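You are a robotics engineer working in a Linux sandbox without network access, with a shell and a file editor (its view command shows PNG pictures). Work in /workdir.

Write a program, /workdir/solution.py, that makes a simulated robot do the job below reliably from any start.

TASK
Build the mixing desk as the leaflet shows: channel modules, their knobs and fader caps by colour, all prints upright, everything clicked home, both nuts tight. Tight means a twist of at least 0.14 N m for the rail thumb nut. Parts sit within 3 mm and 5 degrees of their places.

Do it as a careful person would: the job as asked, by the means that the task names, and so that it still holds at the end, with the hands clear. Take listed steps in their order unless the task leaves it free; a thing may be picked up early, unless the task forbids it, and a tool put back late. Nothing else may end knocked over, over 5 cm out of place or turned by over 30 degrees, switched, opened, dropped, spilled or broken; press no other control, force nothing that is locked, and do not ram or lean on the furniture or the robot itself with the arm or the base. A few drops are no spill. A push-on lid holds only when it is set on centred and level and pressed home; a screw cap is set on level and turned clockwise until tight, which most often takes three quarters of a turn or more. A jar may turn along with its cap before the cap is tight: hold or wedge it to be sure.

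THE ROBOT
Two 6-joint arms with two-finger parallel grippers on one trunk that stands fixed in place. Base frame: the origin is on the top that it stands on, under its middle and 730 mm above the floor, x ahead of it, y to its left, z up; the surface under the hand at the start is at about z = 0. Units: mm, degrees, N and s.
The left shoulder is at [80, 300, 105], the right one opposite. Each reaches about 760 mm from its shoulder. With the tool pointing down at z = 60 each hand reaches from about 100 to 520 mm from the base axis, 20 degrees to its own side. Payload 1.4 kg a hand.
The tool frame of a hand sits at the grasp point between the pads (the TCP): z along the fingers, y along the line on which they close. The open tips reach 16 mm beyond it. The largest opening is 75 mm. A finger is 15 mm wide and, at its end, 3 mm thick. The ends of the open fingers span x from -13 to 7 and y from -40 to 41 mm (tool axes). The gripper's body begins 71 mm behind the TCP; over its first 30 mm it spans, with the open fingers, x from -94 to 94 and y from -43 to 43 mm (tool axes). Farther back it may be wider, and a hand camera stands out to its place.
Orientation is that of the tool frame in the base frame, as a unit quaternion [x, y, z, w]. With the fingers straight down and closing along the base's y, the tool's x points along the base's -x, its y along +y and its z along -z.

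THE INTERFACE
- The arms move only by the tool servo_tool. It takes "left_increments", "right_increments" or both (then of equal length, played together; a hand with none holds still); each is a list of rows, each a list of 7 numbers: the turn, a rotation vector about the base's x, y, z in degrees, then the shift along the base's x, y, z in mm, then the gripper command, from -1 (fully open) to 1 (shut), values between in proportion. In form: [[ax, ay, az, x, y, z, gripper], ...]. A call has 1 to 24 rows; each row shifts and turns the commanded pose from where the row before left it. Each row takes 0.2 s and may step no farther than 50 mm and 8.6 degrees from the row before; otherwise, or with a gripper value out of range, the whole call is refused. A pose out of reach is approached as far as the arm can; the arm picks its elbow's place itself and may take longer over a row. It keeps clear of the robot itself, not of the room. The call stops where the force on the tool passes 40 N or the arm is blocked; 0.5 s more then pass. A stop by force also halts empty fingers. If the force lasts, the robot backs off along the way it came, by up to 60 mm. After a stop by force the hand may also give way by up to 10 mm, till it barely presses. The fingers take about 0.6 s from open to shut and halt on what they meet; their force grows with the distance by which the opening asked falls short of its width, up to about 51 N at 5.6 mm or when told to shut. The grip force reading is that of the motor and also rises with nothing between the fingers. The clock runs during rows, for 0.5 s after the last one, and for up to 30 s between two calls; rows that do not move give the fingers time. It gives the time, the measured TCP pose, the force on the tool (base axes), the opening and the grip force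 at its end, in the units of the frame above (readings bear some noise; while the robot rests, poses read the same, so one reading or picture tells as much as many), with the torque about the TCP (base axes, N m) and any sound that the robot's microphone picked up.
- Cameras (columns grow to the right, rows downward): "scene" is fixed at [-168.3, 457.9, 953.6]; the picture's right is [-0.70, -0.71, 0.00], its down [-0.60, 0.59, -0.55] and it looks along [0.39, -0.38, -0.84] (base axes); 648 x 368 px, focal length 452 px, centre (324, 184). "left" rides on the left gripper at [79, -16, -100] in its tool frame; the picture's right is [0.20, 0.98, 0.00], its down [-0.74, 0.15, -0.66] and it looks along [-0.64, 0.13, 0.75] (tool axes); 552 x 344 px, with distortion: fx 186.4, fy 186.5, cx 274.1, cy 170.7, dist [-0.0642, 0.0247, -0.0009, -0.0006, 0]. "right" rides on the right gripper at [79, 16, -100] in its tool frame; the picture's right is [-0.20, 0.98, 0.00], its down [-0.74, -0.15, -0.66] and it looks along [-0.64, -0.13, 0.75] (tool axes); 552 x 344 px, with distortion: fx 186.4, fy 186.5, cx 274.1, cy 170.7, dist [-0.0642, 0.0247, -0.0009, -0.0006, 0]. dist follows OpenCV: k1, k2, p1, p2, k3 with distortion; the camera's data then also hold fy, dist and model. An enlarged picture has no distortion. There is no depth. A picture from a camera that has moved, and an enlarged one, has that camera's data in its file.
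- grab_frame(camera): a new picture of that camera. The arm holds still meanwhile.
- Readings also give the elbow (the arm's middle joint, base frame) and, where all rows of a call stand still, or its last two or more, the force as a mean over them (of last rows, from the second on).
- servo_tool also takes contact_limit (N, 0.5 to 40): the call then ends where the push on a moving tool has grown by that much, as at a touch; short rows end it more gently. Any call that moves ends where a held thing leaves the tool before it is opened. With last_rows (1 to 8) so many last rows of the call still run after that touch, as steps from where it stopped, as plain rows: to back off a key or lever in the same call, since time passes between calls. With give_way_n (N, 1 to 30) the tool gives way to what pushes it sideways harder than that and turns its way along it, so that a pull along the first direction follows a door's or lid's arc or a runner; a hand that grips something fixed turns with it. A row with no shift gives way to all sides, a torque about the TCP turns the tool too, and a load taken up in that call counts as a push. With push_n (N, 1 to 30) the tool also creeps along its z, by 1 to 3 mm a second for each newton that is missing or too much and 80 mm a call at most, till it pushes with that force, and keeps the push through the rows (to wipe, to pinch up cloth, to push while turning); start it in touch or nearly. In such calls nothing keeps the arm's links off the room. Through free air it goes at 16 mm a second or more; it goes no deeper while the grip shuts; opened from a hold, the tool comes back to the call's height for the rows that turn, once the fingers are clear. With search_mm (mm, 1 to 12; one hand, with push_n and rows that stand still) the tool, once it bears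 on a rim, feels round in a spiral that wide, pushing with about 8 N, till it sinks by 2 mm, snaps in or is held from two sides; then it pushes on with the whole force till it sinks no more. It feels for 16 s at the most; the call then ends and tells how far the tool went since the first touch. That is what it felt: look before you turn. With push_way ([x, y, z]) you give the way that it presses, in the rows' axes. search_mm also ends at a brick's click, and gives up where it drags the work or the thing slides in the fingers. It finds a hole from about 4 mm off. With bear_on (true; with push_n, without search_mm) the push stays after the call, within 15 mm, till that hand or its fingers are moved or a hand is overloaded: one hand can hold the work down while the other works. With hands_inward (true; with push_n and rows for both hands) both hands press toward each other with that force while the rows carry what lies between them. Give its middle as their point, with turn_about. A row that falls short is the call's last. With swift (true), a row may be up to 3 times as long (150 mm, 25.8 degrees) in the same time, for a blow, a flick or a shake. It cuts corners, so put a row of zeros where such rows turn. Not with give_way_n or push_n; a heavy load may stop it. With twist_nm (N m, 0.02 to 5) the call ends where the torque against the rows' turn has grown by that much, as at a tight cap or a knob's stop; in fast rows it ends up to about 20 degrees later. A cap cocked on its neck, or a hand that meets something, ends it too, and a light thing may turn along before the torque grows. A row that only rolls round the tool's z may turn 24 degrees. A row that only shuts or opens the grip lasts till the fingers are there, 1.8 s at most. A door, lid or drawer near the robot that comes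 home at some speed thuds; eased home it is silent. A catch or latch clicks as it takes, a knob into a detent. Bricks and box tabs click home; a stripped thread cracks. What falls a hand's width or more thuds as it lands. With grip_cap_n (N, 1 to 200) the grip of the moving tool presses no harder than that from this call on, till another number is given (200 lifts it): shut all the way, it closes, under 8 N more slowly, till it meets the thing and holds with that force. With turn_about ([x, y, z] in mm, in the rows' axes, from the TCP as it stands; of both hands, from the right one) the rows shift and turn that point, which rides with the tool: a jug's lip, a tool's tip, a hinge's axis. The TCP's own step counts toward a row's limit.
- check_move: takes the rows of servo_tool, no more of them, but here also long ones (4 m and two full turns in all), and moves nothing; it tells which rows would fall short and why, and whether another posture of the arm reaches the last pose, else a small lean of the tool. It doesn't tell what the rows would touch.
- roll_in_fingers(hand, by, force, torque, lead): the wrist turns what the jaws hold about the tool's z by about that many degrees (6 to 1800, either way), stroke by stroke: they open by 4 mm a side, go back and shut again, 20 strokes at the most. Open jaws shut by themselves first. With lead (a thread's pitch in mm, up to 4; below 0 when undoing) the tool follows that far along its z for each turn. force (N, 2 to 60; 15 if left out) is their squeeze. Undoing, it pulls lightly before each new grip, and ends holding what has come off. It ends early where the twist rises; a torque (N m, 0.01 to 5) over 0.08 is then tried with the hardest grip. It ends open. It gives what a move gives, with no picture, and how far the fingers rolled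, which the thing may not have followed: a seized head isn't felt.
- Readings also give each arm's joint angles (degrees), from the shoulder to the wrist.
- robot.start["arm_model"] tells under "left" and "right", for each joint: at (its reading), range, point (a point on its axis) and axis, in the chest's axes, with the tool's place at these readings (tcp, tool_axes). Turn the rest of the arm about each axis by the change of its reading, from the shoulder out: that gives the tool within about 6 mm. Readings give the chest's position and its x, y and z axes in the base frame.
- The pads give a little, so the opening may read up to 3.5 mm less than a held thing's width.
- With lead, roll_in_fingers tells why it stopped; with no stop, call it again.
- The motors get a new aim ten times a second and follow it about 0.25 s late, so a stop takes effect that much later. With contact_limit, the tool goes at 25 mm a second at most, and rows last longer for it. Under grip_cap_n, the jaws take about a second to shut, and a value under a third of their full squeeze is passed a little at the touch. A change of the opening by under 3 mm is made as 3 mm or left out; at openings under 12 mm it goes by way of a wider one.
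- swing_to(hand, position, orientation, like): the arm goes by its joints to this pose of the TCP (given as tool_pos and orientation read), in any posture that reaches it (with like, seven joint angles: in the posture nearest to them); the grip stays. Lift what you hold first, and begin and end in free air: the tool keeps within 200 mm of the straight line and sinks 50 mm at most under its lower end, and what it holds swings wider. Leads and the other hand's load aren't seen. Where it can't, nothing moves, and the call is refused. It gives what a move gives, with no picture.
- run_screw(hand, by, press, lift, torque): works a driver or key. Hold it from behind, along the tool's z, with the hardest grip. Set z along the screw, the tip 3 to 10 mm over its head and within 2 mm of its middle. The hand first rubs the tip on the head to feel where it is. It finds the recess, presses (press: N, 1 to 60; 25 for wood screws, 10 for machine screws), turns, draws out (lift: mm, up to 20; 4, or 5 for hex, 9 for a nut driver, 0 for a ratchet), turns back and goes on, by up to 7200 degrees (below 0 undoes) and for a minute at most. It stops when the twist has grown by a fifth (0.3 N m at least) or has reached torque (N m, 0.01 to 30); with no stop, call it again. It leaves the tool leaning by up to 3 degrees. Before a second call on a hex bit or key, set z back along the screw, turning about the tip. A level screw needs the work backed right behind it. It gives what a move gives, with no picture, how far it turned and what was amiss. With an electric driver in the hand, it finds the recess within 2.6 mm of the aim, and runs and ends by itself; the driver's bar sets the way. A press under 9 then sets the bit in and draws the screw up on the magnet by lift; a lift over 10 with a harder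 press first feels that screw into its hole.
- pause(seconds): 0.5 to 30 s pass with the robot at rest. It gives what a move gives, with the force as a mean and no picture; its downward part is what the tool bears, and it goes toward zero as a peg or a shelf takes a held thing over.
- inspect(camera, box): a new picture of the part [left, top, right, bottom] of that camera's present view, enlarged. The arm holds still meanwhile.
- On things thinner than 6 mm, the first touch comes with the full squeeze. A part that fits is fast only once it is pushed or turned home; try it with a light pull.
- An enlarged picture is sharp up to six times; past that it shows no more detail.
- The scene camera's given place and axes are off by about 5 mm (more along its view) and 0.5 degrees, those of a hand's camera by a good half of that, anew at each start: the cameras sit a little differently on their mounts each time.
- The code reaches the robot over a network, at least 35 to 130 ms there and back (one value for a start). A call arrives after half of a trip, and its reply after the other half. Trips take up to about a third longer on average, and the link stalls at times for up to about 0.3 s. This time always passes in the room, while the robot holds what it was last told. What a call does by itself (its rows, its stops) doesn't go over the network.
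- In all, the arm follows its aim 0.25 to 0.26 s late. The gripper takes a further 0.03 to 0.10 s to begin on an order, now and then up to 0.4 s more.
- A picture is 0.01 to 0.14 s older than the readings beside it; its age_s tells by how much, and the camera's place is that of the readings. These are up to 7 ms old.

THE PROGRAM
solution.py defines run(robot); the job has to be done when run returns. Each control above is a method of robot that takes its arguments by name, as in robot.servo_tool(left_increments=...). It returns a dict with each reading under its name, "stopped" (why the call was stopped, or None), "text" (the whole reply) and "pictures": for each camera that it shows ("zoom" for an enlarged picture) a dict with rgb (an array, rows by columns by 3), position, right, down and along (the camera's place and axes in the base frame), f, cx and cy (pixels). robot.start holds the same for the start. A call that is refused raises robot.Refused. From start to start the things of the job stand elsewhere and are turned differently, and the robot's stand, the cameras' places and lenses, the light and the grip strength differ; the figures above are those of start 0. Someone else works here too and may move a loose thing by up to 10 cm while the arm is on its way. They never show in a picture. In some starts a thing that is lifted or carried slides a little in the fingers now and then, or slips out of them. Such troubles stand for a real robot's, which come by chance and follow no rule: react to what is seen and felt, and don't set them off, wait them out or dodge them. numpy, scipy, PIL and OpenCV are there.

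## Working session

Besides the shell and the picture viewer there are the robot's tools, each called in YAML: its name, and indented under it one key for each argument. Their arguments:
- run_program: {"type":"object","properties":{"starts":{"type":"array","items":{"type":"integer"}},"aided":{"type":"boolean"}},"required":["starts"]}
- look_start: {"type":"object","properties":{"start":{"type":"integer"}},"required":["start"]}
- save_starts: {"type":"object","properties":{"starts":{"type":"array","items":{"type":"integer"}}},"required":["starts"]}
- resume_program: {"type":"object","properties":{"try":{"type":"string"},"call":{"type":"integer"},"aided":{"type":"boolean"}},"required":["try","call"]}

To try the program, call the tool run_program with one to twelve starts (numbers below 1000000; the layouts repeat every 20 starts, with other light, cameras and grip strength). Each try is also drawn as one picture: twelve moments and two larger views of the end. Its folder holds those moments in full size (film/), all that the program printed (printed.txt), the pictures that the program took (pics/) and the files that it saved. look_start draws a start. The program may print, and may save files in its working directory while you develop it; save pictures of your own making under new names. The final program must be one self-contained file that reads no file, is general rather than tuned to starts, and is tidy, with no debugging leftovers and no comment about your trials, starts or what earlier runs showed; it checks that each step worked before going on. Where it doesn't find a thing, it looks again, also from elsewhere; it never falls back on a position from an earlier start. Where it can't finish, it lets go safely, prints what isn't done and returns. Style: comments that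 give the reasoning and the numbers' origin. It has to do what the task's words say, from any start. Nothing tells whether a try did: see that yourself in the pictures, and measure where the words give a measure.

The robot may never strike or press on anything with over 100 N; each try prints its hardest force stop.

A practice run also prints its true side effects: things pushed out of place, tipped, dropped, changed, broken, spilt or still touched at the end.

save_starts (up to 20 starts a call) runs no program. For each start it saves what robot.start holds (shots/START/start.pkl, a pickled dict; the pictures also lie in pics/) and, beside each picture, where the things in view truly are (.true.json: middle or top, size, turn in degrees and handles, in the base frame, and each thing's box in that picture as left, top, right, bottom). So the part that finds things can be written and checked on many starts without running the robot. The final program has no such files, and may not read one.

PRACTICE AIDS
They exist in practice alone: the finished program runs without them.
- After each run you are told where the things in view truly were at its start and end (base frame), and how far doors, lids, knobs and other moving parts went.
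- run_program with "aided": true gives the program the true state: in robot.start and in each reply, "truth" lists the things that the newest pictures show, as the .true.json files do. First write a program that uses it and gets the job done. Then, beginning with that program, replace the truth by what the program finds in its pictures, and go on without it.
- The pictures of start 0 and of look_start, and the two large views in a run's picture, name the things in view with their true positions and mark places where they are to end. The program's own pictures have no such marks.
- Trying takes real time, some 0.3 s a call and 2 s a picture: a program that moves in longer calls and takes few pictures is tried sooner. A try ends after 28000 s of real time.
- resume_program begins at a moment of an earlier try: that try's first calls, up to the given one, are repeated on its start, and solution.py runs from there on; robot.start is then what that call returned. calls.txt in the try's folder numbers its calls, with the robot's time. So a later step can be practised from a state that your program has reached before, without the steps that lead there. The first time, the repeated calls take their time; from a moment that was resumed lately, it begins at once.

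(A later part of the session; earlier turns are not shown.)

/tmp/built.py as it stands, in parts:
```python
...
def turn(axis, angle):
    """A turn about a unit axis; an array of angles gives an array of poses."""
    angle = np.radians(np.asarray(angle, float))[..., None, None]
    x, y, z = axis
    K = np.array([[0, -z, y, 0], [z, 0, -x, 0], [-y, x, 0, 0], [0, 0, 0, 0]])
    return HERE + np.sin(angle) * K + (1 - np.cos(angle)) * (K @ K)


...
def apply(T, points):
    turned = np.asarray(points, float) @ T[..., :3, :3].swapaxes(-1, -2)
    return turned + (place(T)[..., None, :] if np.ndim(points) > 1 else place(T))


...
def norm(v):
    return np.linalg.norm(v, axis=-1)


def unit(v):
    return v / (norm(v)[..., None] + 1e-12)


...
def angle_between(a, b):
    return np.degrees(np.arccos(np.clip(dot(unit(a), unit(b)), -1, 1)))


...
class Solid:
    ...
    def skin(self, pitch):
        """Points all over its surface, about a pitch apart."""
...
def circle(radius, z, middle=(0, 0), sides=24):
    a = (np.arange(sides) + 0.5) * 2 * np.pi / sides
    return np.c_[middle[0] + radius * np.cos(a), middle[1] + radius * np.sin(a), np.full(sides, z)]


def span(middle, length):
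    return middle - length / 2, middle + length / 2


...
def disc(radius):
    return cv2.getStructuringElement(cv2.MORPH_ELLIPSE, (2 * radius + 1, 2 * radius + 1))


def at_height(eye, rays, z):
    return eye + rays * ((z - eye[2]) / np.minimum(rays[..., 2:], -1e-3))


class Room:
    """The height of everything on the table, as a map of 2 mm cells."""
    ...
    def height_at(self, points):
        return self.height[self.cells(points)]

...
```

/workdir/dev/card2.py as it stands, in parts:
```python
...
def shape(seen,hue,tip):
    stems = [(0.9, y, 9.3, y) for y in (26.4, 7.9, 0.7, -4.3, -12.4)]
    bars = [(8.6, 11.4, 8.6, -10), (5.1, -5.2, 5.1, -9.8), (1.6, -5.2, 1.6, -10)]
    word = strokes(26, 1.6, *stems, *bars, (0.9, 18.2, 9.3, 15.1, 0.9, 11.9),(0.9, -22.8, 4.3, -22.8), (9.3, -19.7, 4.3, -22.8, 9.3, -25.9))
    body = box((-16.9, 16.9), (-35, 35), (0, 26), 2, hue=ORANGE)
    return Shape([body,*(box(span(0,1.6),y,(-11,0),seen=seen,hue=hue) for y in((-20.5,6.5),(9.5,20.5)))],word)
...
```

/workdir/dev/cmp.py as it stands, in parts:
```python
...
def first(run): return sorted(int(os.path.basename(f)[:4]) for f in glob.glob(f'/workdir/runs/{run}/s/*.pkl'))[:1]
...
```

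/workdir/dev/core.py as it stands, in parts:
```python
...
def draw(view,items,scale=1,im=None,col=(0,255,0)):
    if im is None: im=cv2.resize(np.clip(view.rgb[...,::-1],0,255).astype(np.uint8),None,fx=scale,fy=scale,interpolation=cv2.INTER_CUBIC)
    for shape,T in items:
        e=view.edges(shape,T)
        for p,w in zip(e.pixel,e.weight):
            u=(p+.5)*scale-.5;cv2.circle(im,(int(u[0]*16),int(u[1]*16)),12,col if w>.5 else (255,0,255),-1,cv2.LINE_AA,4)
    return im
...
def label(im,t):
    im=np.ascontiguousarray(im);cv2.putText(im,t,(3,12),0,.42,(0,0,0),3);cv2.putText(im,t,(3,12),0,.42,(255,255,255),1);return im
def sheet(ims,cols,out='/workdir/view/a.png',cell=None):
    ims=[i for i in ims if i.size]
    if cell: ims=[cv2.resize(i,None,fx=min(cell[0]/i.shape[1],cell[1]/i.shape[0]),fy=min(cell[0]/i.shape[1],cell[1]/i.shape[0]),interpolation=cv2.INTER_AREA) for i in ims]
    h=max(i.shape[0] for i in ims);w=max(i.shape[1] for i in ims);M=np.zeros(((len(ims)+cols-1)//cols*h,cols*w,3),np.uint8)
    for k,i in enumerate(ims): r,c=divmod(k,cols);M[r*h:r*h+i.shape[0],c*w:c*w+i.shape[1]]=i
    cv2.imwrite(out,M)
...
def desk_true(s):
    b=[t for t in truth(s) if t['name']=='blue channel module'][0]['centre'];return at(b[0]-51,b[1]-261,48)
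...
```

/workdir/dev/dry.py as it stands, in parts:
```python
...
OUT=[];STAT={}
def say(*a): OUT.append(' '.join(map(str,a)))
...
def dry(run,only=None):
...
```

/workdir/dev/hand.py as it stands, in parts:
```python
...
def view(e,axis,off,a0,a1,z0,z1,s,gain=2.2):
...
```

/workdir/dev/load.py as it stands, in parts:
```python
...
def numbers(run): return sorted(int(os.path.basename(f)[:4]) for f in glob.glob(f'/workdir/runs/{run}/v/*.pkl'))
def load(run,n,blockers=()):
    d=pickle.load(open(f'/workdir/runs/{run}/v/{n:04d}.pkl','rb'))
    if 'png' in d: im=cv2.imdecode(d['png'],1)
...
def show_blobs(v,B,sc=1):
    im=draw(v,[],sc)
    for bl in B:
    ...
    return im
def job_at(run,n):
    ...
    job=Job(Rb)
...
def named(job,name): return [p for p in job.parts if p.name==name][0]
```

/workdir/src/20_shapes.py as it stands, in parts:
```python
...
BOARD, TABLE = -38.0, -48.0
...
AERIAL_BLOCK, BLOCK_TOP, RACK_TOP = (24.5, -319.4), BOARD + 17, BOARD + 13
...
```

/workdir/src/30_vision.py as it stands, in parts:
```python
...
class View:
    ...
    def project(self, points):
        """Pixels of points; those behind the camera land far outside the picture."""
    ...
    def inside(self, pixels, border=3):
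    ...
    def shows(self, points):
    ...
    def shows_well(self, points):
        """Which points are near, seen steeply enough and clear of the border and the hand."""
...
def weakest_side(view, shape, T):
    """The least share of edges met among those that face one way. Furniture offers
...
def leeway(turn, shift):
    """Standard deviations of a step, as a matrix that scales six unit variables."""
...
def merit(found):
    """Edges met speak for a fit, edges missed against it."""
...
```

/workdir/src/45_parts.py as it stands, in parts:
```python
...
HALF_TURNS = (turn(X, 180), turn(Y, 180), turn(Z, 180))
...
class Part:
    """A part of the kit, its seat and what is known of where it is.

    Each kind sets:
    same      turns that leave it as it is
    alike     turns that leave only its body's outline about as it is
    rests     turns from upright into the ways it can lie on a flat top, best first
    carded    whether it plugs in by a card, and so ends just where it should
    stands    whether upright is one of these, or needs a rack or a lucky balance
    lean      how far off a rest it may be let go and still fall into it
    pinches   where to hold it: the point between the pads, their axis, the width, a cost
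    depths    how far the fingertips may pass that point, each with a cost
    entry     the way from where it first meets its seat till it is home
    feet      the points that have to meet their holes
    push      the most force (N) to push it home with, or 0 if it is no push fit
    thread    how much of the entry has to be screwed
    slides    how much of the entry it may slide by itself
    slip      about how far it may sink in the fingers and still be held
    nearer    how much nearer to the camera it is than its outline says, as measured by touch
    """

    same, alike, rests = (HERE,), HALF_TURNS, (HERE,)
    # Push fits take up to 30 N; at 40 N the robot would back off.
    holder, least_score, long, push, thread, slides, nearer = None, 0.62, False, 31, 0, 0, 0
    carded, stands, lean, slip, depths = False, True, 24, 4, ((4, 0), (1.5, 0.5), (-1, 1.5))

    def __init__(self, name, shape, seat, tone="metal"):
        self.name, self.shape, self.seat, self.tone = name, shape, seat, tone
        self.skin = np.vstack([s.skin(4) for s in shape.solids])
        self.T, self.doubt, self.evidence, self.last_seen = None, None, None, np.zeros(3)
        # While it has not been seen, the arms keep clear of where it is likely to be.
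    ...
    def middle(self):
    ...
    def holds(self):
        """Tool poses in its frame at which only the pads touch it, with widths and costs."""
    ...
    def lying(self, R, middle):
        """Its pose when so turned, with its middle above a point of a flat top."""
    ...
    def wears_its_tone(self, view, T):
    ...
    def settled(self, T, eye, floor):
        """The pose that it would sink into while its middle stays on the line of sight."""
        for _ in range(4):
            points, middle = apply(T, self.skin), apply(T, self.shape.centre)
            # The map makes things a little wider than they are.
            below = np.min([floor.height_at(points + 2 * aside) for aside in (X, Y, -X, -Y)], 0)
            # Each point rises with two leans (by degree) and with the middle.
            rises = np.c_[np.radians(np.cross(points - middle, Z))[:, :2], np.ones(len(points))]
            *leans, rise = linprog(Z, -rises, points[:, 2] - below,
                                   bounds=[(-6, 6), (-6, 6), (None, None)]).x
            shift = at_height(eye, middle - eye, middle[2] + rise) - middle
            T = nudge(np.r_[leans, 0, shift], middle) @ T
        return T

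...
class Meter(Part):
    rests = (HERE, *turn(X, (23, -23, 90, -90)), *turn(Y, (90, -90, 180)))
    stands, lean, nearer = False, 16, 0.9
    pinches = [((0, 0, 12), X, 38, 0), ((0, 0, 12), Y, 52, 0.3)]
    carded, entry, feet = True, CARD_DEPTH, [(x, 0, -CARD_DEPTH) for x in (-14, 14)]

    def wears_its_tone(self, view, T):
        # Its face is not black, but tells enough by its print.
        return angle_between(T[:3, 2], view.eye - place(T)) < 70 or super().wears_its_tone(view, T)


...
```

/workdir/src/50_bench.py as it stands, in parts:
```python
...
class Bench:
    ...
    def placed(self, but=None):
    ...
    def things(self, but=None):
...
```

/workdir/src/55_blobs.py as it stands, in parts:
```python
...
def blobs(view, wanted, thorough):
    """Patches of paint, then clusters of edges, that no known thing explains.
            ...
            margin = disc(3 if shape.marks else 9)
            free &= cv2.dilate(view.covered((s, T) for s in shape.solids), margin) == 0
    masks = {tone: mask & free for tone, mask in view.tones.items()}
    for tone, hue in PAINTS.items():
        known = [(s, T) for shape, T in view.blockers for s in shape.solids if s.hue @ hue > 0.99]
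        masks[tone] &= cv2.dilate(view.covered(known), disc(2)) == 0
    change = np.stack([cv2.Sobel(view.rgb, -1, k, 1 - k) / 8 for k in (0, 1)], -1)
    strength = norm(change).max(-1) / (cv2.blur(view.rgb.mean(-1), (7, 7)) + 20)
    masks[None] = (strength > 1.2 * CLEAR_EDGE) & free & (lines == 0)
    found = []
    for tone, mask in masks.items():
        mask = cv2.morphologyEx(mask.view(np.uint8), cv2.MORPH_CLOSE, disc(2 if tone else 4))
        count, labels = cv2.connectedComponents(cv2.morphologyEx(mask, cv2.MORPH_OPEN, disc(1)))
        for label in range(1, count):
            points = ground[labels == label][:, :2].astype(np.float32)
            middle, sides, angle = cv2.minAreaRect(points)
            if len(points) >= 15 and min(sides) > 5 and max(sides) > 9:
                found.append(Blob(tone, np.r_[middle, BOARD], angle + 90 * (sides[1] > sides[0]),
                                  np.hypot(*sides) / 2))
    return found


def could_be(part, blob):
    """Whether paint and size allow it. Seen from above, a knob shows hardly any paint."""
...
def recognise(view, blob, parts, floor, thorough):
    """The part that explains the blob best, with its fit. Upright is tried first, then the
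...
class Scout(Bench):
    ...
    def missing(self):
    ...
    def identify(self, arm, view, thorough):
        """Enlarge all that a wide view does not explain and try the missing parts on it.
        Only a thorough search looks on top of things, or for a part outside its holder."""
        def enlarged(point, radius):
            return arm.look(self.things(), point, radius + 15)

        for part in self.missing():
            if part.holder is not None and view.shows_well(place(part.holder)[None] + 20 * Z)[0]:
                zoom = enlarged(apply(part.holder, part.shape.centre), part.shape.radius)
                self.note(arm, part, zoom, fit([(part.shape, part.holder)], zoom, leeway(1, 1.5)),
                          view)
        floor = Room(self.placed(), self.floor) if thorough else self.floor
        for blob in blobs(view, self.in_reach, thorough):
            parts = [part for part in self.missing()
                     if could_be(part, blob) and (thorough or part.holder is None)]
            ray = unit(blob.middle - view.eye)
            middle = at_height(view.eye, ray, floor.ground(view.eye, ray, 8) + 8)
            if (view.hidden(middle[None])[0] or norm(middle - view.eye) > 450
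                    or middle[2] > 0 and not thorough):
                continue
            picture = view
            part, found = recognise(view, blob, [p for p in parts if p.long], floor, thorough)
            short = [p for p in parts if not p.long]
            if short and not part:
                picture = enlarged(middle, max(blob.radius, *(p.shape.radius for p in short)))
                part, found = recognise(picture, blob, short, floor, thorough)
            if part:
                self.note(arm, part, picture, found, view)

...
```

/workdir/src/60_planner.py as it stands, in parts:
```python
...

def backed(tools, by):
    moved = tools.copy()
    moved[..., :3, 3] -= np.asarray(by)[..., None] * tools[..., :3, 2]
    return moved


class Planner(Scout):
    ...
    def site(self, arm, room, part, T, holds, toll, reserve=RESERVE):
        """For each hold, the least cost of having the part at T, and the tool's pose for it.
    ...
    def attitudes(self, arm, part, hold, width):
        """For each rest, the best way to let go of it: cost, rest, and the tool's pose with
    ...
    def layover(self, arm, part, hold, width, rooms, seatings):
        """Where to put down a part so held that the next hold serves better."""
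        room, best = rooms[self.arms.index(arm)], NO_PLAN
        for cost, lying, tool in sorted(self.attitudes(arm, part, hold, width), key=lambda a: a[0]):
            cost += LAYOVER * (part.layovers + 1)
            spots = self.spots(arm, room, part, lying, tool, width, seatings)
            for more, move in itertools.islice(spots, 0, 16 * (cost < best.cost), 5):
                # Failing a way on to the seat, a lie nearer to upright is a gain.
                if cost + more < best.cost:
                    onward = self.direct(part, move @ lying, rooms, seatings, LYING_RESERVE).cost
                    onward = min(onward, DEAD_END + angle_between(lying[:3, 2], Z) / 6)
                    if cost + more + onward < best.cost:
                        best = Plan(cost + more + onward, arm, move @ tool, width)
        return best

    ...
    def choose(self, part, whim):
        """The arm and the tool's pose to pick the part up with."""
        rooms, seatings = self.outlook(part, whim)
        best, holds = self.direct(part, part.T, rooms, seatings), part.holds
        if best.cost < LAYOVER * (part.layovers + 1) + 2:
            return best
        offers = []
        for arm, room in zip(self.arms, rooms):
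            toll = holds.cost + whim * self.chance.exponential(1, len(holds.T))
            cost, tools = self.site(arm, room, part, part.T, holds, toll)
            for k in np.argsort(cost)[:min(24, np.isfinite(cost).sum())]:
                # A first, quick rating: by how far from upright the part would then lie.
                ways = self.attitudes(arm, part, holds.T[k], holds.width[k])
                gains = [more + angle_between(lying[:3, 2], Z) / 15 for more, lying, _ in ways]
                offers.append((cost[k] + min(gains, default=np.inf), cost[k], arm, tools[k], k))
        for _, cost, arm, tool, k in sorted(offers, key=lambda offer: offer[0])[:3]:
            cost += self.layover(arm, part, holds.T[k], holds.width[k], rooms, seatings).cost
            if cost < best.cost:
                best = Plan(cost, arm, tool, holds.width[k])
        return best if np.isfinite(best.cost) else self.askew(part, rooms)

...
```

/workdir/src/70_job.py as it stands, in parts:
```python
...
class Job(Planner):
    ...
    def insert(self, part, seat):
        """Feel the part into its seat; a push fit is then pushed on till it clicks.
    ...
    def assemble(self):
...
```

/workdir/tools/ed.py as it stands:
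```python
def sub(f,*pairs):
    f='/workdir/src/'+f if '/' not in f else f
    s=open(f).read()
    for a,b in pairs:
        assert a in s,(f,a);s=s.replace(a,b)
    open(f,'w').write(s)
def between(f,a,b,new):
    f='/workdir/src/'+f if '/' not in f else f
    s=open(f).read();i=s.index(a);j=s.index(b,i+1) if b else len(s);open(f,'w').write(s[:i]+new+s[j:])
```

View /workdir/view/a.png

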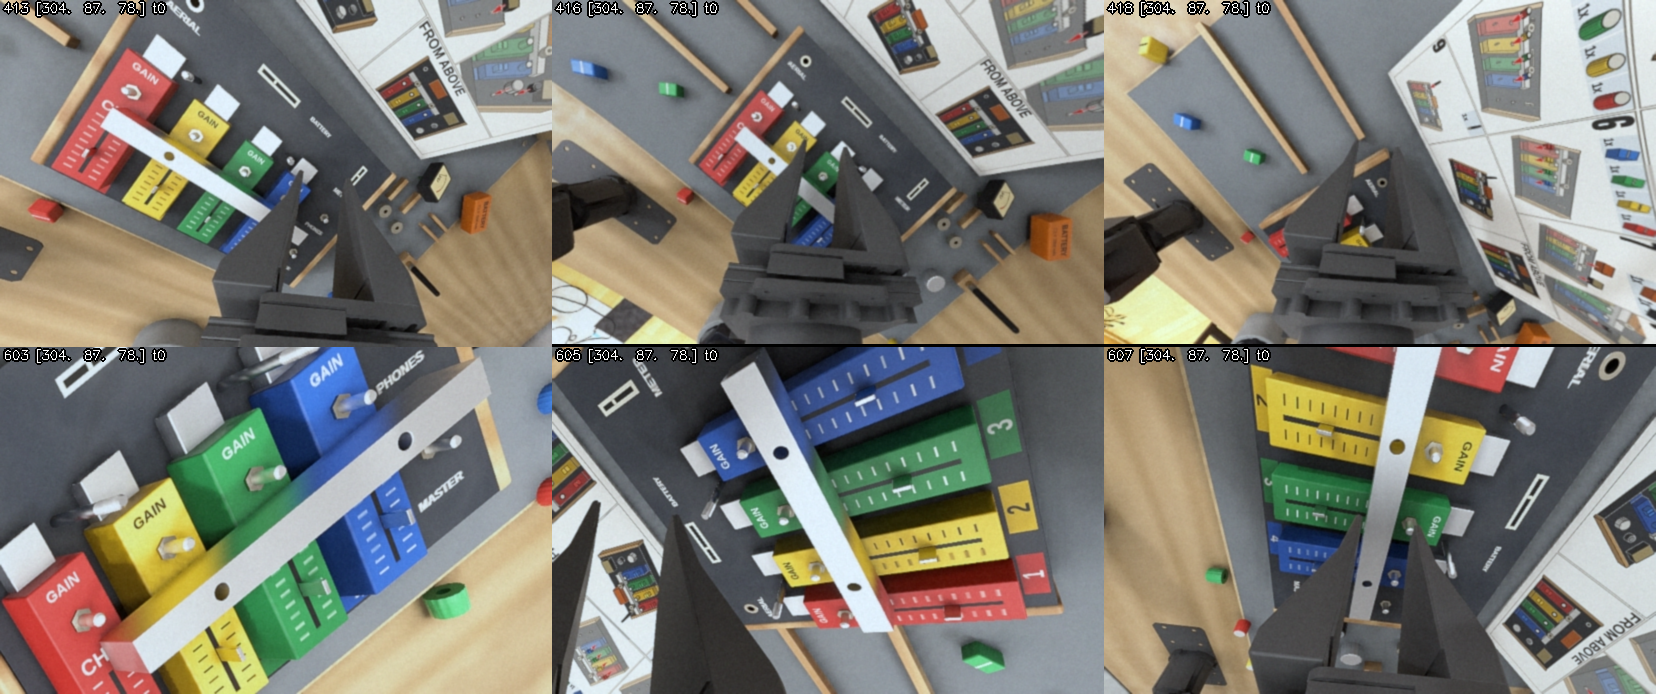

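```bash
cd /workdir; cat > /tmp/v.py <<'E'
import sys;sys.path.insert(0,'/workdir/dev')
from load import *
run='037_start107';job=job_at(run,414);p=named(job,'rail');p.T=None
Tt=p.lying(turn(Z,1),np.array([-24,13,20.]))
ns=[n for n in numbers(run) if 412<n<450];ims=[]
floor=Room(job.placed(),job.floor)
for n in ns:
    v=load(run,n,job.things())
    if v.focal[0]>200: continue
    f=fit([(p.shape,Tt)],v,leeway(2,4))
    vis=v.shows(apply(f.T,p.skin)[p.skin[:,2]>10]).mean()
    if vis<.6: print(n,'vis',round(vis,2));continue
    print(n,'true',round(f.score,2),round(merit(f)),'vis',round(vis,2),p.wears_its_tone(v,f.T),round(weakest_side(v,p.shape,f.T),2))
    B=[b for b in blobs(v,job.in_reach,True) if could_be(p,b)];ims.append(label(show_blobs(v,B),str(n)))
    for b in B:
        ray=unit(b.middle-v.eye);m=at_height(v.eye,ray,30)
        if abs(m[0]+24)<25 and abs(m[1])<120:
            t=time.time();q,g=recognise(v,b,[p],floor,True);print('   ',m.round(),round(b.way),round(b.radius),q and (round(g.score,2),apply(g.T,p.shape.centre)),round(time.time()-t,1))
sheet(ims[:6],3)
E
python /tmp/v.py; grep -E "study|clash" runs/037_start109/log.txt | awk '$0~/True/ || /clash/' | cut -c1-110 | sed -n '1,400p' | awk '{k=$0; sub(/.*study /,"",k); split(k,a," "); n=a[1] a[2]; if(!(n in s)){s[n]=1; print}}' | tail -6; grep -c "study" runs/037_start109/log.txt; python - <<'E'
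import pickle,glob
d=pickle.load(open('/workdir/runs/037_start109/s/0284.pkl','rb'));print([i for i,p in enumerate(d['parts']) if p['T'] is None])
E
```

```text
416 vis 0.58
418 vis 0.0
420 true 0.94 227 vis 0.66 True 0.96
    [-11.   9.  30.] 92 19 (np.float64(0.73), array([-20.54, -23.31,  30.26])) 2.9
    [-19. -42.  30.] 5 23 None 1.4
    [-25. -87.  30.] 90 38 None 1.3
422 vis 0.51
424 true 0.9 266 vis 0.73 True 0.97
    [-14.  62.  30.] 180 72 None 1.6
426 vis 0.12
428 vis 0.51
430 true 0.9 269 vis 0.74 True 0.98
    [-8. 56. 30.] 15 75 None 2.4
432 vis 0.02
434 vis 0.21
436 vis 0.0
439 vis 0.11
441 vis 0.0
443 true 0.93 208 vis 0.65 True 0.97
445 vis 0.0
447 vis 0.1
[  327 c87] study blue module 85 True [ 57.3 267.9 -25.4] tilt 12.0 ev [208. 116. 146. 132.]
[  333 c89] study blue fader cap 89 True [-149.9  292.1  -29.7] tilt 0.5 ev [70. 36. 42. 37.]
[  349 c92] study red module 92 True [ 40.  324.7 -15. ] tilt 0.3 ev [406. 214. 196. 205.]
[  353 c94] study yellow fader cap 94 True [-181.   344.9  -35.6] tilt 30.9 ev [70. 40. 44. 44.]
[  363 c94] study green module 92 True [ 38.2 416.8 -23.6] tilt 83.9 ev [357. 216. 218. 171.]
[  552 c145] study aerial 145 True [  24.6 -318.3   11.7] tilt 2.0 ev [214.   5.]
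40
[16]
```

View /workdir/view/a.png

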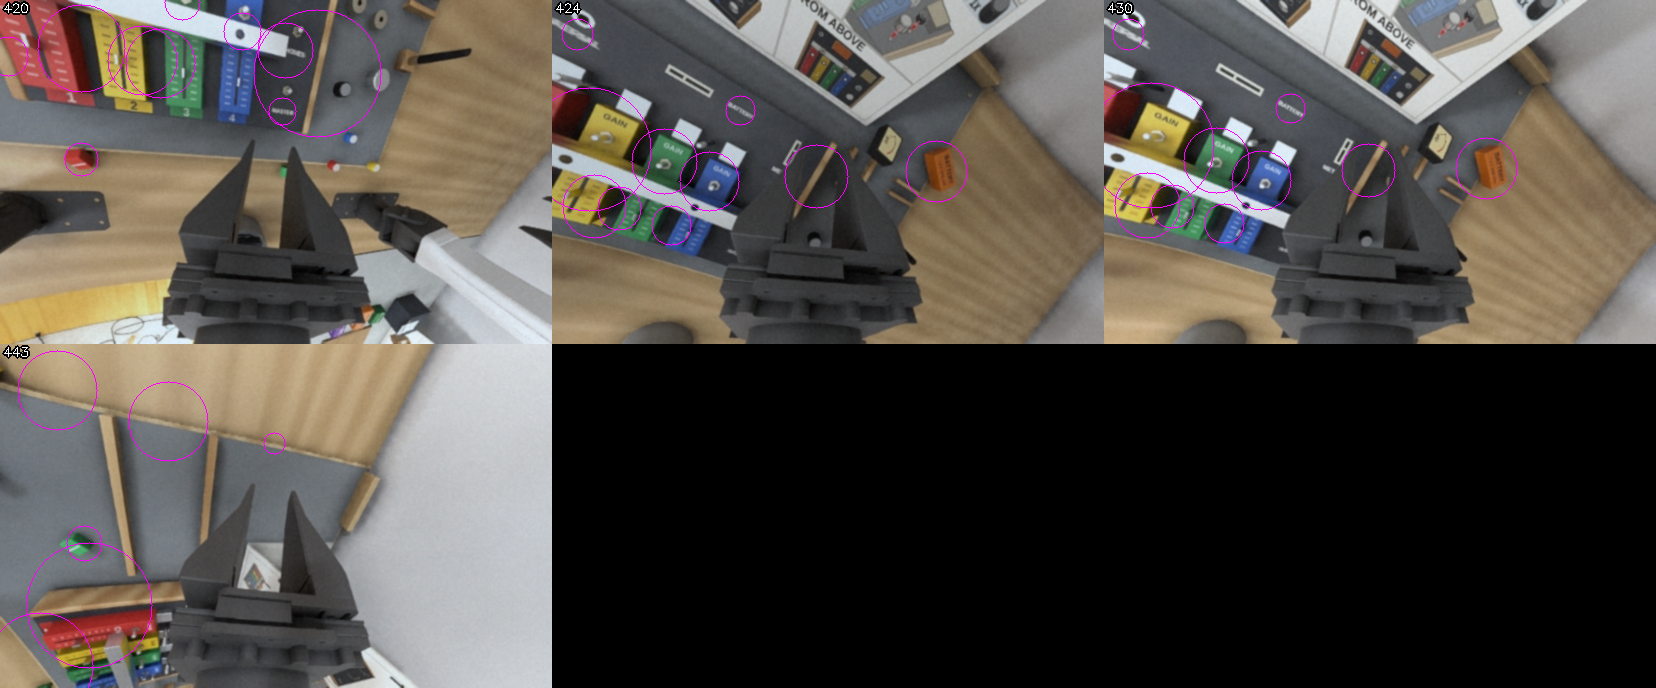

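```bash
cd /workdir; for d in runs/03[0-3]_*; do n=$(grep -cE "left the tool|between the fingers" $d/printed.txt); echo -n "$n "; done; echo; cat runs/03[0-3]_*/printed.txt | grep -E "left the tool|between the fingers" | sed -E 's/^(red|green|blue|yellow|left|right) //; s/:.*//' | sort | uniq -c; cat runs/03[0-3]_*/printed.txt | grep -vE "left the tool|between the fingers|is built" | sed -E 's/^(red|green|blue|yellow|left|right) //' | cut -c1-70| sort | uniq -c | sort -rn | head -24; cat > /tmp/v.py <<'E'
import sys;sys.path.insert(0,'/workdir/dev')
from load import *
run='037_start109';ims=[]
for n in numbers(run):
    if not 44<n<284: continue
    d=pickle.load(open(f'/workdir/runs/{run}/v/{n:04d}.pkl','rb'))
    tr=[t for t in d['truth'] or [] if 'meter' in t['name']]
    if tr and d['pic']['f']>250:
        v=load(run,n);b=tr[0]['box'] if 'box' in tr[0] else None
        u=v.project(apply(inv(desk_true(109)),np.array(tr[0]['centre'],float)))
        if norm(u-v.size/2)<90: ims.append(label(draw(v,[]),f"{n} {np.round(tr[0]['centre'])} t{tr[0]['tilt']}"))
print(len(ims));sheet(ims[:6],3)
E
python /tmp/v.py
```

```text
1 0 0 0 2 0 0 2 0 1 1 1 4 0 0 0 1 1 0 0 1 0 2 1 0 1 0 1 0 0 0 1 0 2 2 1 0 0 0 0 1 0 0 0 1 1 0 0 
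      1 aerial
      7 battery
      5 fader cap
      8 knob
      3 module
      3 nut
      2 rail
     19 module: no hand can get at it
      8 knob: the right arm cannot reach
      7 fader cap: it is no longer where it was
      4 module: it is not to be found
      4 knob: it is no longer where it was
      4 aerial: it does not go in
      3 module: it is no longer where it was
      3 knob: stopped in row 2 (right hand): the force on the tool passed its 
      2 nut: it is no longer where it was
      2 master knob: it is no longer where it was
      2 knob: the left arm cannot reach
      2 fader cap: the left arm cannot reach
      2 battery: it does not go in
      1 phones knob: it is no longer where it was
      1 phones knob: it does not go in
      1 meter: it is no longer where it was
      1 knob: it does not go in
      1 fader cap: stopped in row 2 (left hand): the force on the tool passed 
      1 battery: it is not to be found
      1 aerial: stopped in row 3 (right hand): the force on the tool passed it
      1 aerial: stopped in row 2 (right hand): the arm was blocked; the comman
      1 aerial: stopped in row 2 (left hand): the arm was blocked; the command
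      1 Not done: red module, yellow module, green module, blue module, rail, 
      1 Not done: green module, blue module, rail, left nut, right nut, red kn
0Traceback (most recent call last):
  File "/tmp/v.py", line 12, in <module>
    print(len(ims));sheet(ims[:6],3)
                    ~~~~~^^^^^^^^^^^
  File "/workdir/dev/core.py", line 20, in sheet
    h=max(i.shape[0] for i in ims);w=max(i.shape[1] for i in ims);M=np.zeros(((len(ims)+cols-1)//cols*h,cols*w,3),np.uint8)
ValueError: max() iterable argument is empty
```

View /workdir/view/a.png

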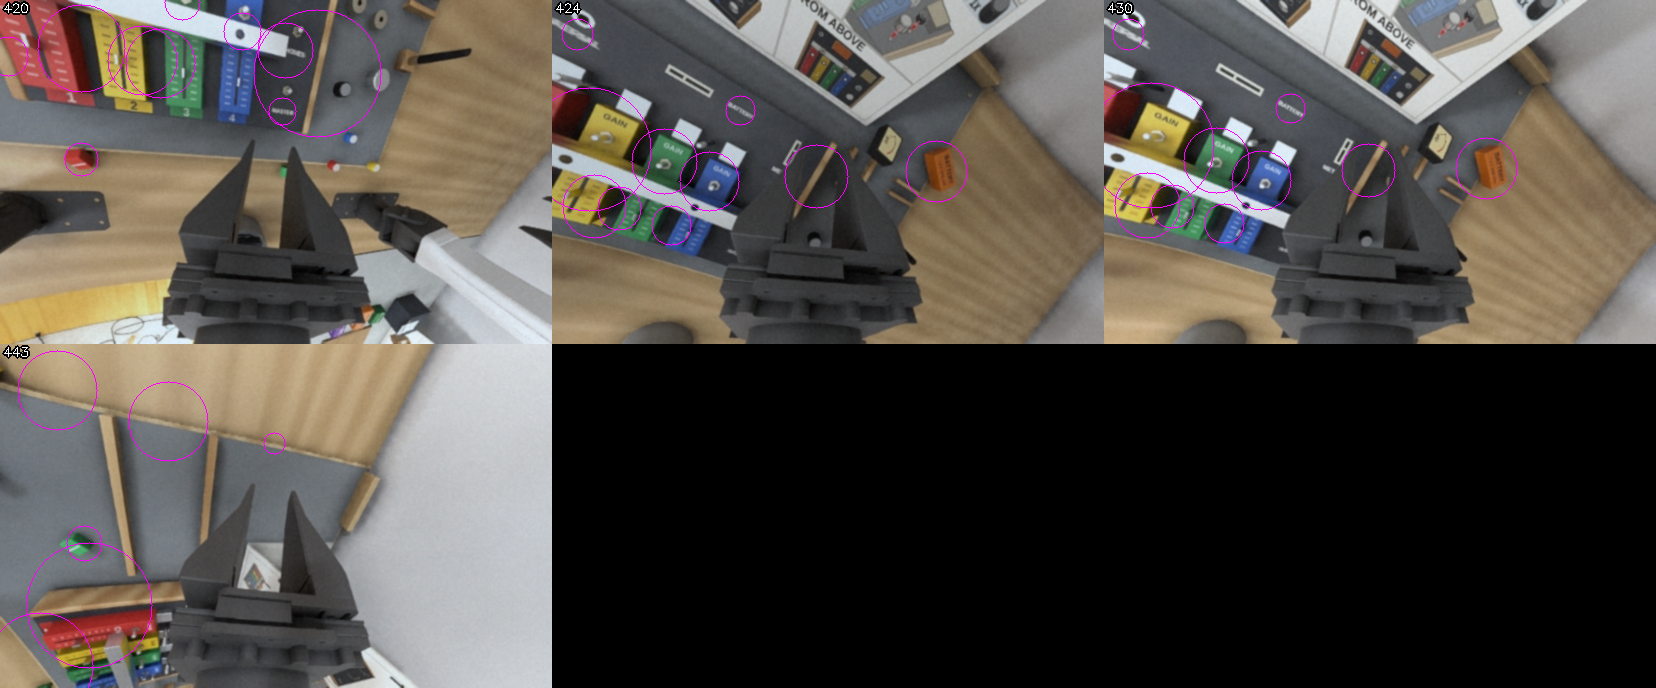

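```bash
cd /workdir; cat > /tmp/v.py <<'E'
import sys;sys.path.insert(0,'/workdir/dev')
from load import *
run='037_start109';job=job_at(run,284);p=named(job,'meter')
print([(q.name,q.middle.round()) for q in job.parts if q.T is not None and q.middle[1]<-150 and q.middle[0]>0])
ims=[];m=apply(inv(desk_true(109)),np.array([483,-83,29.]));print(m)
for n in numbers(run):
    if not 44<n<284: continue
    v=load(run,n,job.things())
    if v.shows_well(m[None])[0] or v.focal[0]>250 and v.inside(v.project(m[None]))[0]:
        im=draw(v,[]);cv2.circle(im,v.project(m).astype(int),4,(0,0,255),-1)
        if v.focal[0]<250:
            B=[b for b in blobs(v,job.in_reach,False)];im=show_blobs(v,B)
        ims.append(label(im,f"{n}"))
print(len(ims));sheet(ims[:9],3)
E
python /tmp/v.py; grep -E "study meter|clash" runs/037_start109/log.txt | cut -c1-120 | head
```

```text
[('left nut', array([  24., -202.,  -29.])), ('battery', array([ 180., -261.,  -16.])), ('aerial', array([  25., -318.,   12.]))]
[ 105. -207.  -19.]
17
```

View /workdir/view/a.png

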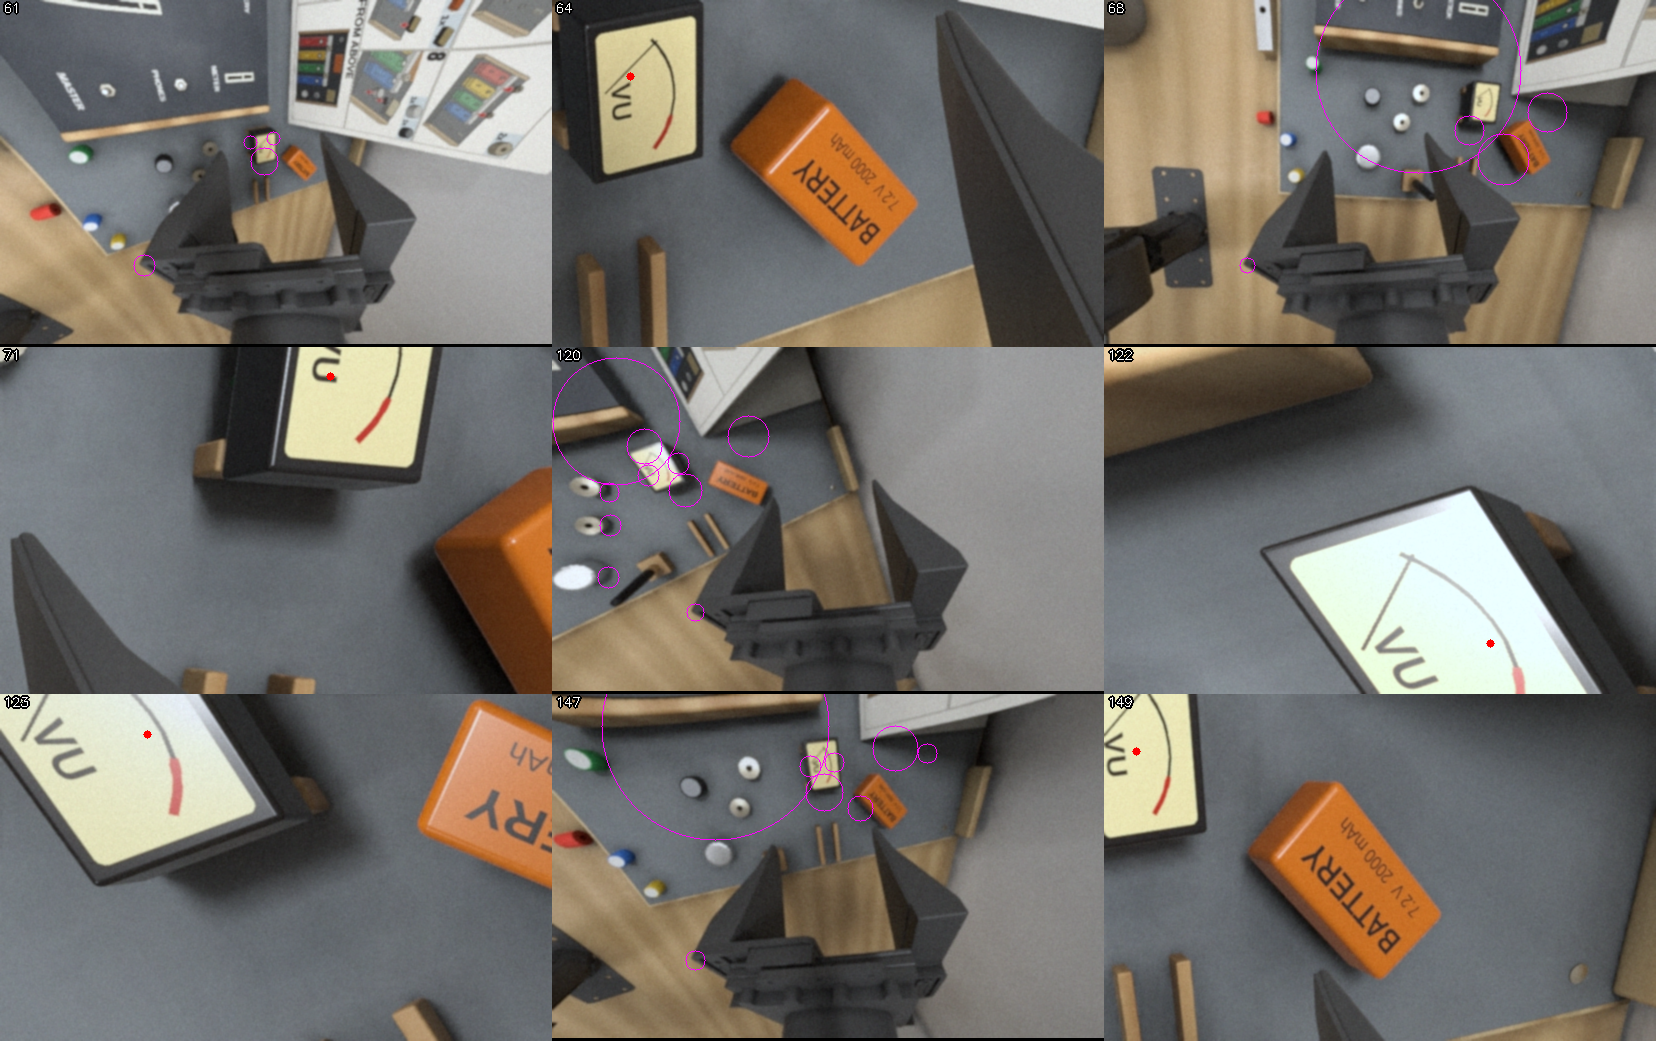

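```bash
cd /workdir; sed -n 1,32p src/20_shapes.py; grep -n "def board_shape" -A16 src/20_shapes.py; grep -n "def meter_shape" -A10 src/20_shapes.py; grep -n holder src/*.py | cut -c1-140; cd dev; (timeout 570 python dry.py all > /tmp/dry_before.txt); grep -c . /tmp/dry_before.txt
```

```text
# --------------------------------------------------------------------------
# The kit. Sizes were measured in enlarged pictures. All places are given from
# the middle of the desk's top: x to the rear, y to the left, z up. A part's
# frame lies in the middle of the face that it sits on and has these axes once
# the part is fitted with its print upright.
# --------------------------------------------------------------------------

def hue_of(*rgb):
    return unit(np.array(rgb) - np.mean(rgb))


PAINTS = {"red": hue_of(200, 45, 45), "yellow": hue_of(235, 200, 40),
          "green": hue_of(50, 160, 80), "blue": hue_of(45, 95, 200)}
WOOD, ORANGE = hue_of(215, 170, 115), hue_of(230, 120, 30)

BOARD, TABLE = -38.0, -48.0
SLOT_PITCH = 52.0
SLOTS = {colour: (-36.0, 113.0 - SLOT_PITCH * i) for i, colour in enumerate(PAINTS)}
STUDS, STUD_HEIGHT = ((36.8, 87.1), (36.8, -16.9)), 40.3
BATTERY_SLOT, METER_SLOT, AERIAL_SOCKET = (84.9, 31.1), (70.9, -104.0), (85.0, 119.0)
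BATTERY_SEAT = (85.5, 31.8)
MASTER_SHAFT, PHONES_SHAFT = (-61.2, -106.8), (3.6, -106.8)
MODULE_HEIGHT, TAB_HEIGHT, GAIN_X, FADER_X = 19.7, 7.6, 34.2, -27.7
CARD_DEPTH, PLUG_DEPTH, SHAFT_HEIGHT, TANG_HEIGHT, RAIL_HEIGHT = 11.0, 12.9, 12.3, 10.2, 20.0
KNOB_GAP, CAP_GAP = 1.5, 1.0
AERIAL_BLOCK, BLOCK_TOP, RACK_TOP = (24.5, -319.4), BOARD + 17, BOARD + 13


def patch(middle, size, z, hue=NO_HUE, light=0):
    return Mark(rectangle(span(middle[0], size[0]), span(middle[1], size[1]), z), hue, light)
77:def board_shape():
78-    """The board that the desk stands on, with the aerial's block and the racks' bars."""
79-    solids = [box((-166.7, 344), (-348.6, 399), (TABLE, BOARD)),
80-              box(*(span(middle, 28) for middle in AERIAL_BLOCK), (BOARD, BLOCK_TOP))]
81-    bars = [(-9, 10, (176, 402)), (90.7, 10, (176, 402)),
82-            (91.3, 7, (-340, -281)), (114.8, 7, (-340, -281))]
83-    solids += [box(span(x, width), y, (BOARD, RACK_TOP)) for x, width, y in bars]
84-    solids += [box((82, 128), span(y, 7), (BOARD, RACK_TOP)) for y in (-225, -189)]
85-    return Shape(solids, pitch=6)
86-
87-
88-def print_on(colour):
89-    """Hue and lightness of the print: black on yellow, white on the rest."""
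90-    return (NO_HUE, -1) if colour == "yellow" else (-PAINTS[colour], 1)
91-
92-
93-def module_shape(colour):
143:def meter_shape():
144-    """Its marks are the face, the scale with its red end, the needle and the letters VU."""
145-    marks = [patch((0, 0), (31.5, 45.1), 22, light=1),
146-             *strokes(22, 0.9, (1.3, 18, 5.5, 12, 7.8, 5.5, 8.4, 0, 7.3, -7.5),
147-                      (3.2, 17.2, -13.8, 4.2)),
148-             *strokes(22, 1.7, (7.3, -7.5, 5, -13, 1.4, -17.6), hue=PAINTS["red"]),
149-             *strokes(22, 1.2, (-5.8, 5.6, -11.8, 3.3, -5.8, 1),
150-                      (-5.8, -0.7, -11.2, -0.7, -11.2, -4.8, -5.8, -4.8))]
151-    return Shape([box((-19, 19), (-26, 26), (0, 22), 1.5), card(x=(-14.5, 14.5))], marks)
152-
153-
src/45_parts.py:46:    holder, least_score, long, push, thread, slides, nearer = None, 0.62, False, 31, 0, 0, 0
src/45_parts.py:54:        self.likely = self.holder
src/45_parts.py:235:    rests, stands, holder = turn(X, (0, 90)), False, at(AERIAL_BLOCK, BLOCK_TOP)
src/45_parts.py:240:        if norm((place(T) - place(self.holder))[:2]) > 12 or angle_between(T[:3, 2], Z) > 15:
src/55_blobs.py:110:    stages = (lambda part: guesses(part, blob, view, floor, part.rests[:part.holder is None]),
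src/55_blobs.py:134:        Only a thorough search looks on top of things, or for a part outside its holder."""
src/55_blobs.py:139:            if part.holder is not None and view.shows_well(place(part.holder)[None] + 20 * Z)[0]:
src/55_blobs.py:140:                zoom = enlarged(apply(part.holder, part.shape.centre), part.shape.radius)
src/55_blobs.py:141:                self.note(arm, part, zoom, fit([(part.shape, part.holder)], zoom, leeway(1, 1.5)),
src/55_blobs.py:146:                     if could_be(part, blob) and (thorough or part.holder is None)]
87
```

```bash
cd /workdir; cat > /tmp/e.py <<'E'
from ed import *
sub('src/20_shapes.py',('''AERIAL_BLOCK, BLOCK_TOP, RACK_TOP = (24.5, -319.4), BOARD + 17, BOARD + 13
''','''AERIAL_BLOCK, BLOCK_TOP = (24.5, -319.4), BOARD + 17
METER_RACK, RACK_TOP = (105.0, -207.0), BOARD + 13
'''),('''    solids += [box((82, 128), span(y, 7), (BOARD, RACK_TOP)) for y in (-225, -189)]
''','''    solids += [box(span(METER_RACK[0], 46), span(METER_RACK[1] + y, 7), (BOARD, RACK_TOP))
               for y in (-18, 18)]
'''))
sub('src/45_parts.py',('''    carded    whether it plugs''','''    holder    its pose in a holder on the board, whose edges make it hard to spot there
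    slender   whether, out of that holder, any straight edge may pass for it
    carded    whether it plugs'''),
('''    same, alike, rests = (HERE,), HALF_TURNS, (HERE,)
''','''    same, alike, rests, slender = (HERE,), HALF_TURNS, (HERE,), False
'''),
('''    rests, stands, holder = turn(X, (0, 90)), False, at(AERIAL_BLOCK, BLOCK_TOP)
''','''    rests, stands, holder, slender = turn(X, (0, 90)), False, at(AERIAL_BLOCK, BLOCK_TOP), True
'''),
('''    stands, lean, nearer = False, 16, 0.9
''','''    stands, lean, nearer, holder = False, 16, 0.9, at(METER_RACK, RACK_TOP)
'''),
('''            *leans, rise = linprog(Z, -rises, points[:, 2] - below,
                                   bounds=[(-6, 6), (-6, 6), (None, None)]).x
''','''            lowest = linprog(Z, -rises, points[:, 2] - below, bounds=[(-6, 6)] * 2 + [(None, None)])
            if not lowest.success:
                break
            *leans, rise = lowest.x
'''))
sub('src/55_blobs.py',('part.rests[:part.holder is None]','part.rests[:not part.slender]'),
('or for a part outside its holder."""','or for a slender part out of its holder."""'),
('''            parts = [part for part in self.missing()
                     if could_be(part, blob) and (thorough or part.holder is None)]
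''','''            parts = [p for p in self.missing() if could_be(p, blob) and (thorough or not p.slender)]
'''),
('''    masks[None] = (strength > 1.2 * CLEAR_EDGE) & free & (lines == 0)
    found = []
    for tone, mask in masks.items():
        mask = cv2.morphologyEx(mask.view(np.uint8), cv2.MORPH_CLOSE, disc(2 if tone else 4))
''','''    masks[None] = (strength > 1.2 * CLEAR_EDGE) & free & (lines == 0)
    found = []
    # Known edges may cut a part into pieces, so a thorough search also joins them more widely.
    for tone, reach in [*((tone, 2 if tone else 4) for tone in masks), *[(None, 10)] * thorough]:
        mask = cv2.morphologyEx(masks[tone].view(np.uint8), cv2.MORPH_CLOSE, disc(reach))
'''))
sub('src/60_planner.py',('''def backed(tools, by):''','''def awry(T):
    """The cost of a lie by how far from upright it is: each step of righting has to pay."""
    return (angle_between(T[..., :3, 2], Z) / 23) ** 2


def backed(tools, by):'''),
('DEAD_END + angle_between(lying[:3, 2], Z) / 6)','DEAD_END + awry(lying))'),
('''        offers = []
        for arm, room in zip(self.arms, rooms):
            toll = holds.cost + whim * self.chance.exponential(1, len(holds.T))
            cost, tools = self.site(arm, room, part, part.T, holds, toll)
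            for k in np.argsort(cost)[:min(24, np.isfinite(cost).sum())]:
                # A first, quick rating: by how far from upright the part would then lie.
                ways = self.attitudes(arm, part, holds.T[k], holds.width[k])
                gains = [more + angle_between(lying[:3, 2], Z) / 15 for more, lying, _ in ways]
                offers.append((cost[k] + min(gains, default=np.inf), cost[k], arm, tools[k], k))
''','''        # Holds are rated ever more closely by the lie in which they can leave the part.
        lies = np.array([rest @ same for rest in part.rests[not part.stands:] for same in part.same])
        leans = angle_between((lies[:, None] @ holds.T)[..., :3, 2], -Z)
        promise = (awry(lies)[:, None] / 2 + (leans / 45) ** 2 + 99 * (leans > 64)).min(0)
        offers = []
        for arm, room in zip(self.arms, rooms):
            toll = holds.cost + whim * self.chance.exponential(1, len(holds.T))
            cost, tools = self.site(arm, room, part, part.T, holds, toll + promise)
            for k in np.argsort(cost)[:min(24, np.isfinite(cost).sum())]:
                ways = self.attitudes(arm, part, holds.T[k], holds.width[k])
                gain = min((more + awry(lying) / 2 for more, lying, _ in ways), default=np.inf)
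                taking = cost[k] - promise[k]
                offers.append((taking + gain, taking, arm, tools[k], k))
'''))
E
PYTHONPATH=tools python /tmp/e.py; awk 'length>100' src/*.py; cat > /tmp/h.py <<'E'
import sys;sys.path.insert(0,'/workdir/dev')
import dry
from dry import *
run='032_start160'
for name,R,m in (('green module',turn(X,140),(-150,0,-30)),('green module',turn(Z,70)@turn(X,-140),(-110,300,-30)),('green module',turn(X,180),(-24,60,0)),('green module',turn(Y,-90),(-160,0,-30)),('green module',turn(X,90),(-160,0,-30)),
  ('battery',turn(X,180),(-190,20,-30)),('meter',turn(X,180),(-190,20,-30)),('meter',turn(X,90),(-190,20,-30)),('red fader cap',turn(X,180),(-190,20,-30)),('red knob',turn(X,180),(-190,20,-30)),('left nut',turn(X,180),(-190,20,-30))):
    dry.JOB=job=job_at(run,first(run)[0]);p=named(job,name);OUT.clear();t=time.time()
    if p.name!='green module': named(job,'rail').T=None
    p.T=p.lying(R,np.r_[m[:2],job.floor.height_at(np.array(m,float))])
    for q in job.parts: q.done=q is not p
    try: job.assemble()
    except Setback: say('FAIL')
    print(name,tuple(m),int(angle_between(R[:3,2],Z)),' '.join(OUT)[:200],round(time.time()-t))
E
timeout 570 python /tmp/h.py
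```

```text
        lies = np.array([rest @ same for rest in part.rests[not part.stands:] for same in part.same])Traceback (most recent call last):
  File "/tmp/h.py", line 11, in <module>
    try: job.assemble()
         ~~~~~~~~~~~~^^
  File "/workdir/src/70_job.py", line 437, in assemble
    self.fit_part(part, 0.7 * max(setbacks - 1, 0))
    ~~~~~~~~~~~~~^^^^^^^^^^^^^^^^^^^^^^^^^^^^^^^^^^
  File "/workdir/src/70_job.py", line 419, in fit_part
    self.carry(part, self.pick(part, whim))
    ~~~~~~~~~~^^^^^^^^^^^^^^^^^^^^^^^^^^^^^
  File "/workdir/src/70_job.py", line 299, in carry
    return self.put_down(part, detour.tool)
           ~~~~~~~~~~~~~^^^^^^^^^^^^^^^^^^^
  File "/workdir/dev/dry.py", line 32, in pd
    def pd(s,p,t): say('PUT',int(angle_between((t@s.held)[:3,2],Z)));p.moved=True;_pd(s,p,t)
                                                                                  ~~~^^^^^^^
  File "/workdir/src/70_job.py", line 288, in put_down
    part.forget(nearby=True)
    ~~~~~~~~~~~^^^^^^^^^^^^^
  File "/workdir/dev/dry.py", line 29, in forget
    p.was=p.lying(Q,np.r_[c[:2],JOB.floor.height_at(c)]) if p.moved else T;p.moved=False;p.T=None
                                ^^^
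NameError: name 'JOB' is not defined. Did you mean: 'Job'?
```

```bash
cd /workdir; cat > /tmp/e.py <<'E'
from ed import *
sub('src/60_planner.py',('''        lies = np.array([rest @ same for rest in part.rests[not part.stands:] for same in part.same])
''','''        lies = np.array([R @ same for R in part.rests[not part.stands:] for same in part.same])
'''))
E
PYTHONPATH=tools python /tmp/e.py; sed -i 's/^import dry$/import dry as D/; s/dry.JOB/D.JOB/' /tmp/h.py; timeout 570 python /tmp/h.py
```

```text
green module (-150, 0, -30) 139 R19.2/51 PUT 40 R2.5/34 S10  4
green module (-110, 300, -30) 139 L17.0/51 PUT 40 L1.7/32 S0  3
green module (-24, 60, 0) 179 L60.3/0 PUT 147 L16.9/50 PUT 48 L1.7/32 S0  4
green module (-160, 0, -30) 90 L18.5/60 PUT 39 L2.3/32 S0  4
green module (-160, 0, -30) 90 L10.8/0 PUT 48 L1.7/32 S0  3
battery (-190, 20, -30) 179 L31.9/20 PUT 97 R9.4/50 S40 v1679 8
meter (-190, 20, -30) 179 R40.2/20 PUT 105 R11.1/40 S50 v628 3
meter (-190, 20, -30) 90 R6.9/30 PUT 31 R0.9/23 S0 v746 2
red fader cap (-190, 20, -30) 179 L21.8/30 PUT 113 L8.8/40 S50  4
red knob (-190, 20, -30) 179 R19.6/30 PUT 113 R10.8/30 S60  6
left nut (-190, 20, -30) 179 R18.3/40 PUT 105 R7.4/40 S50  str20 4
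```

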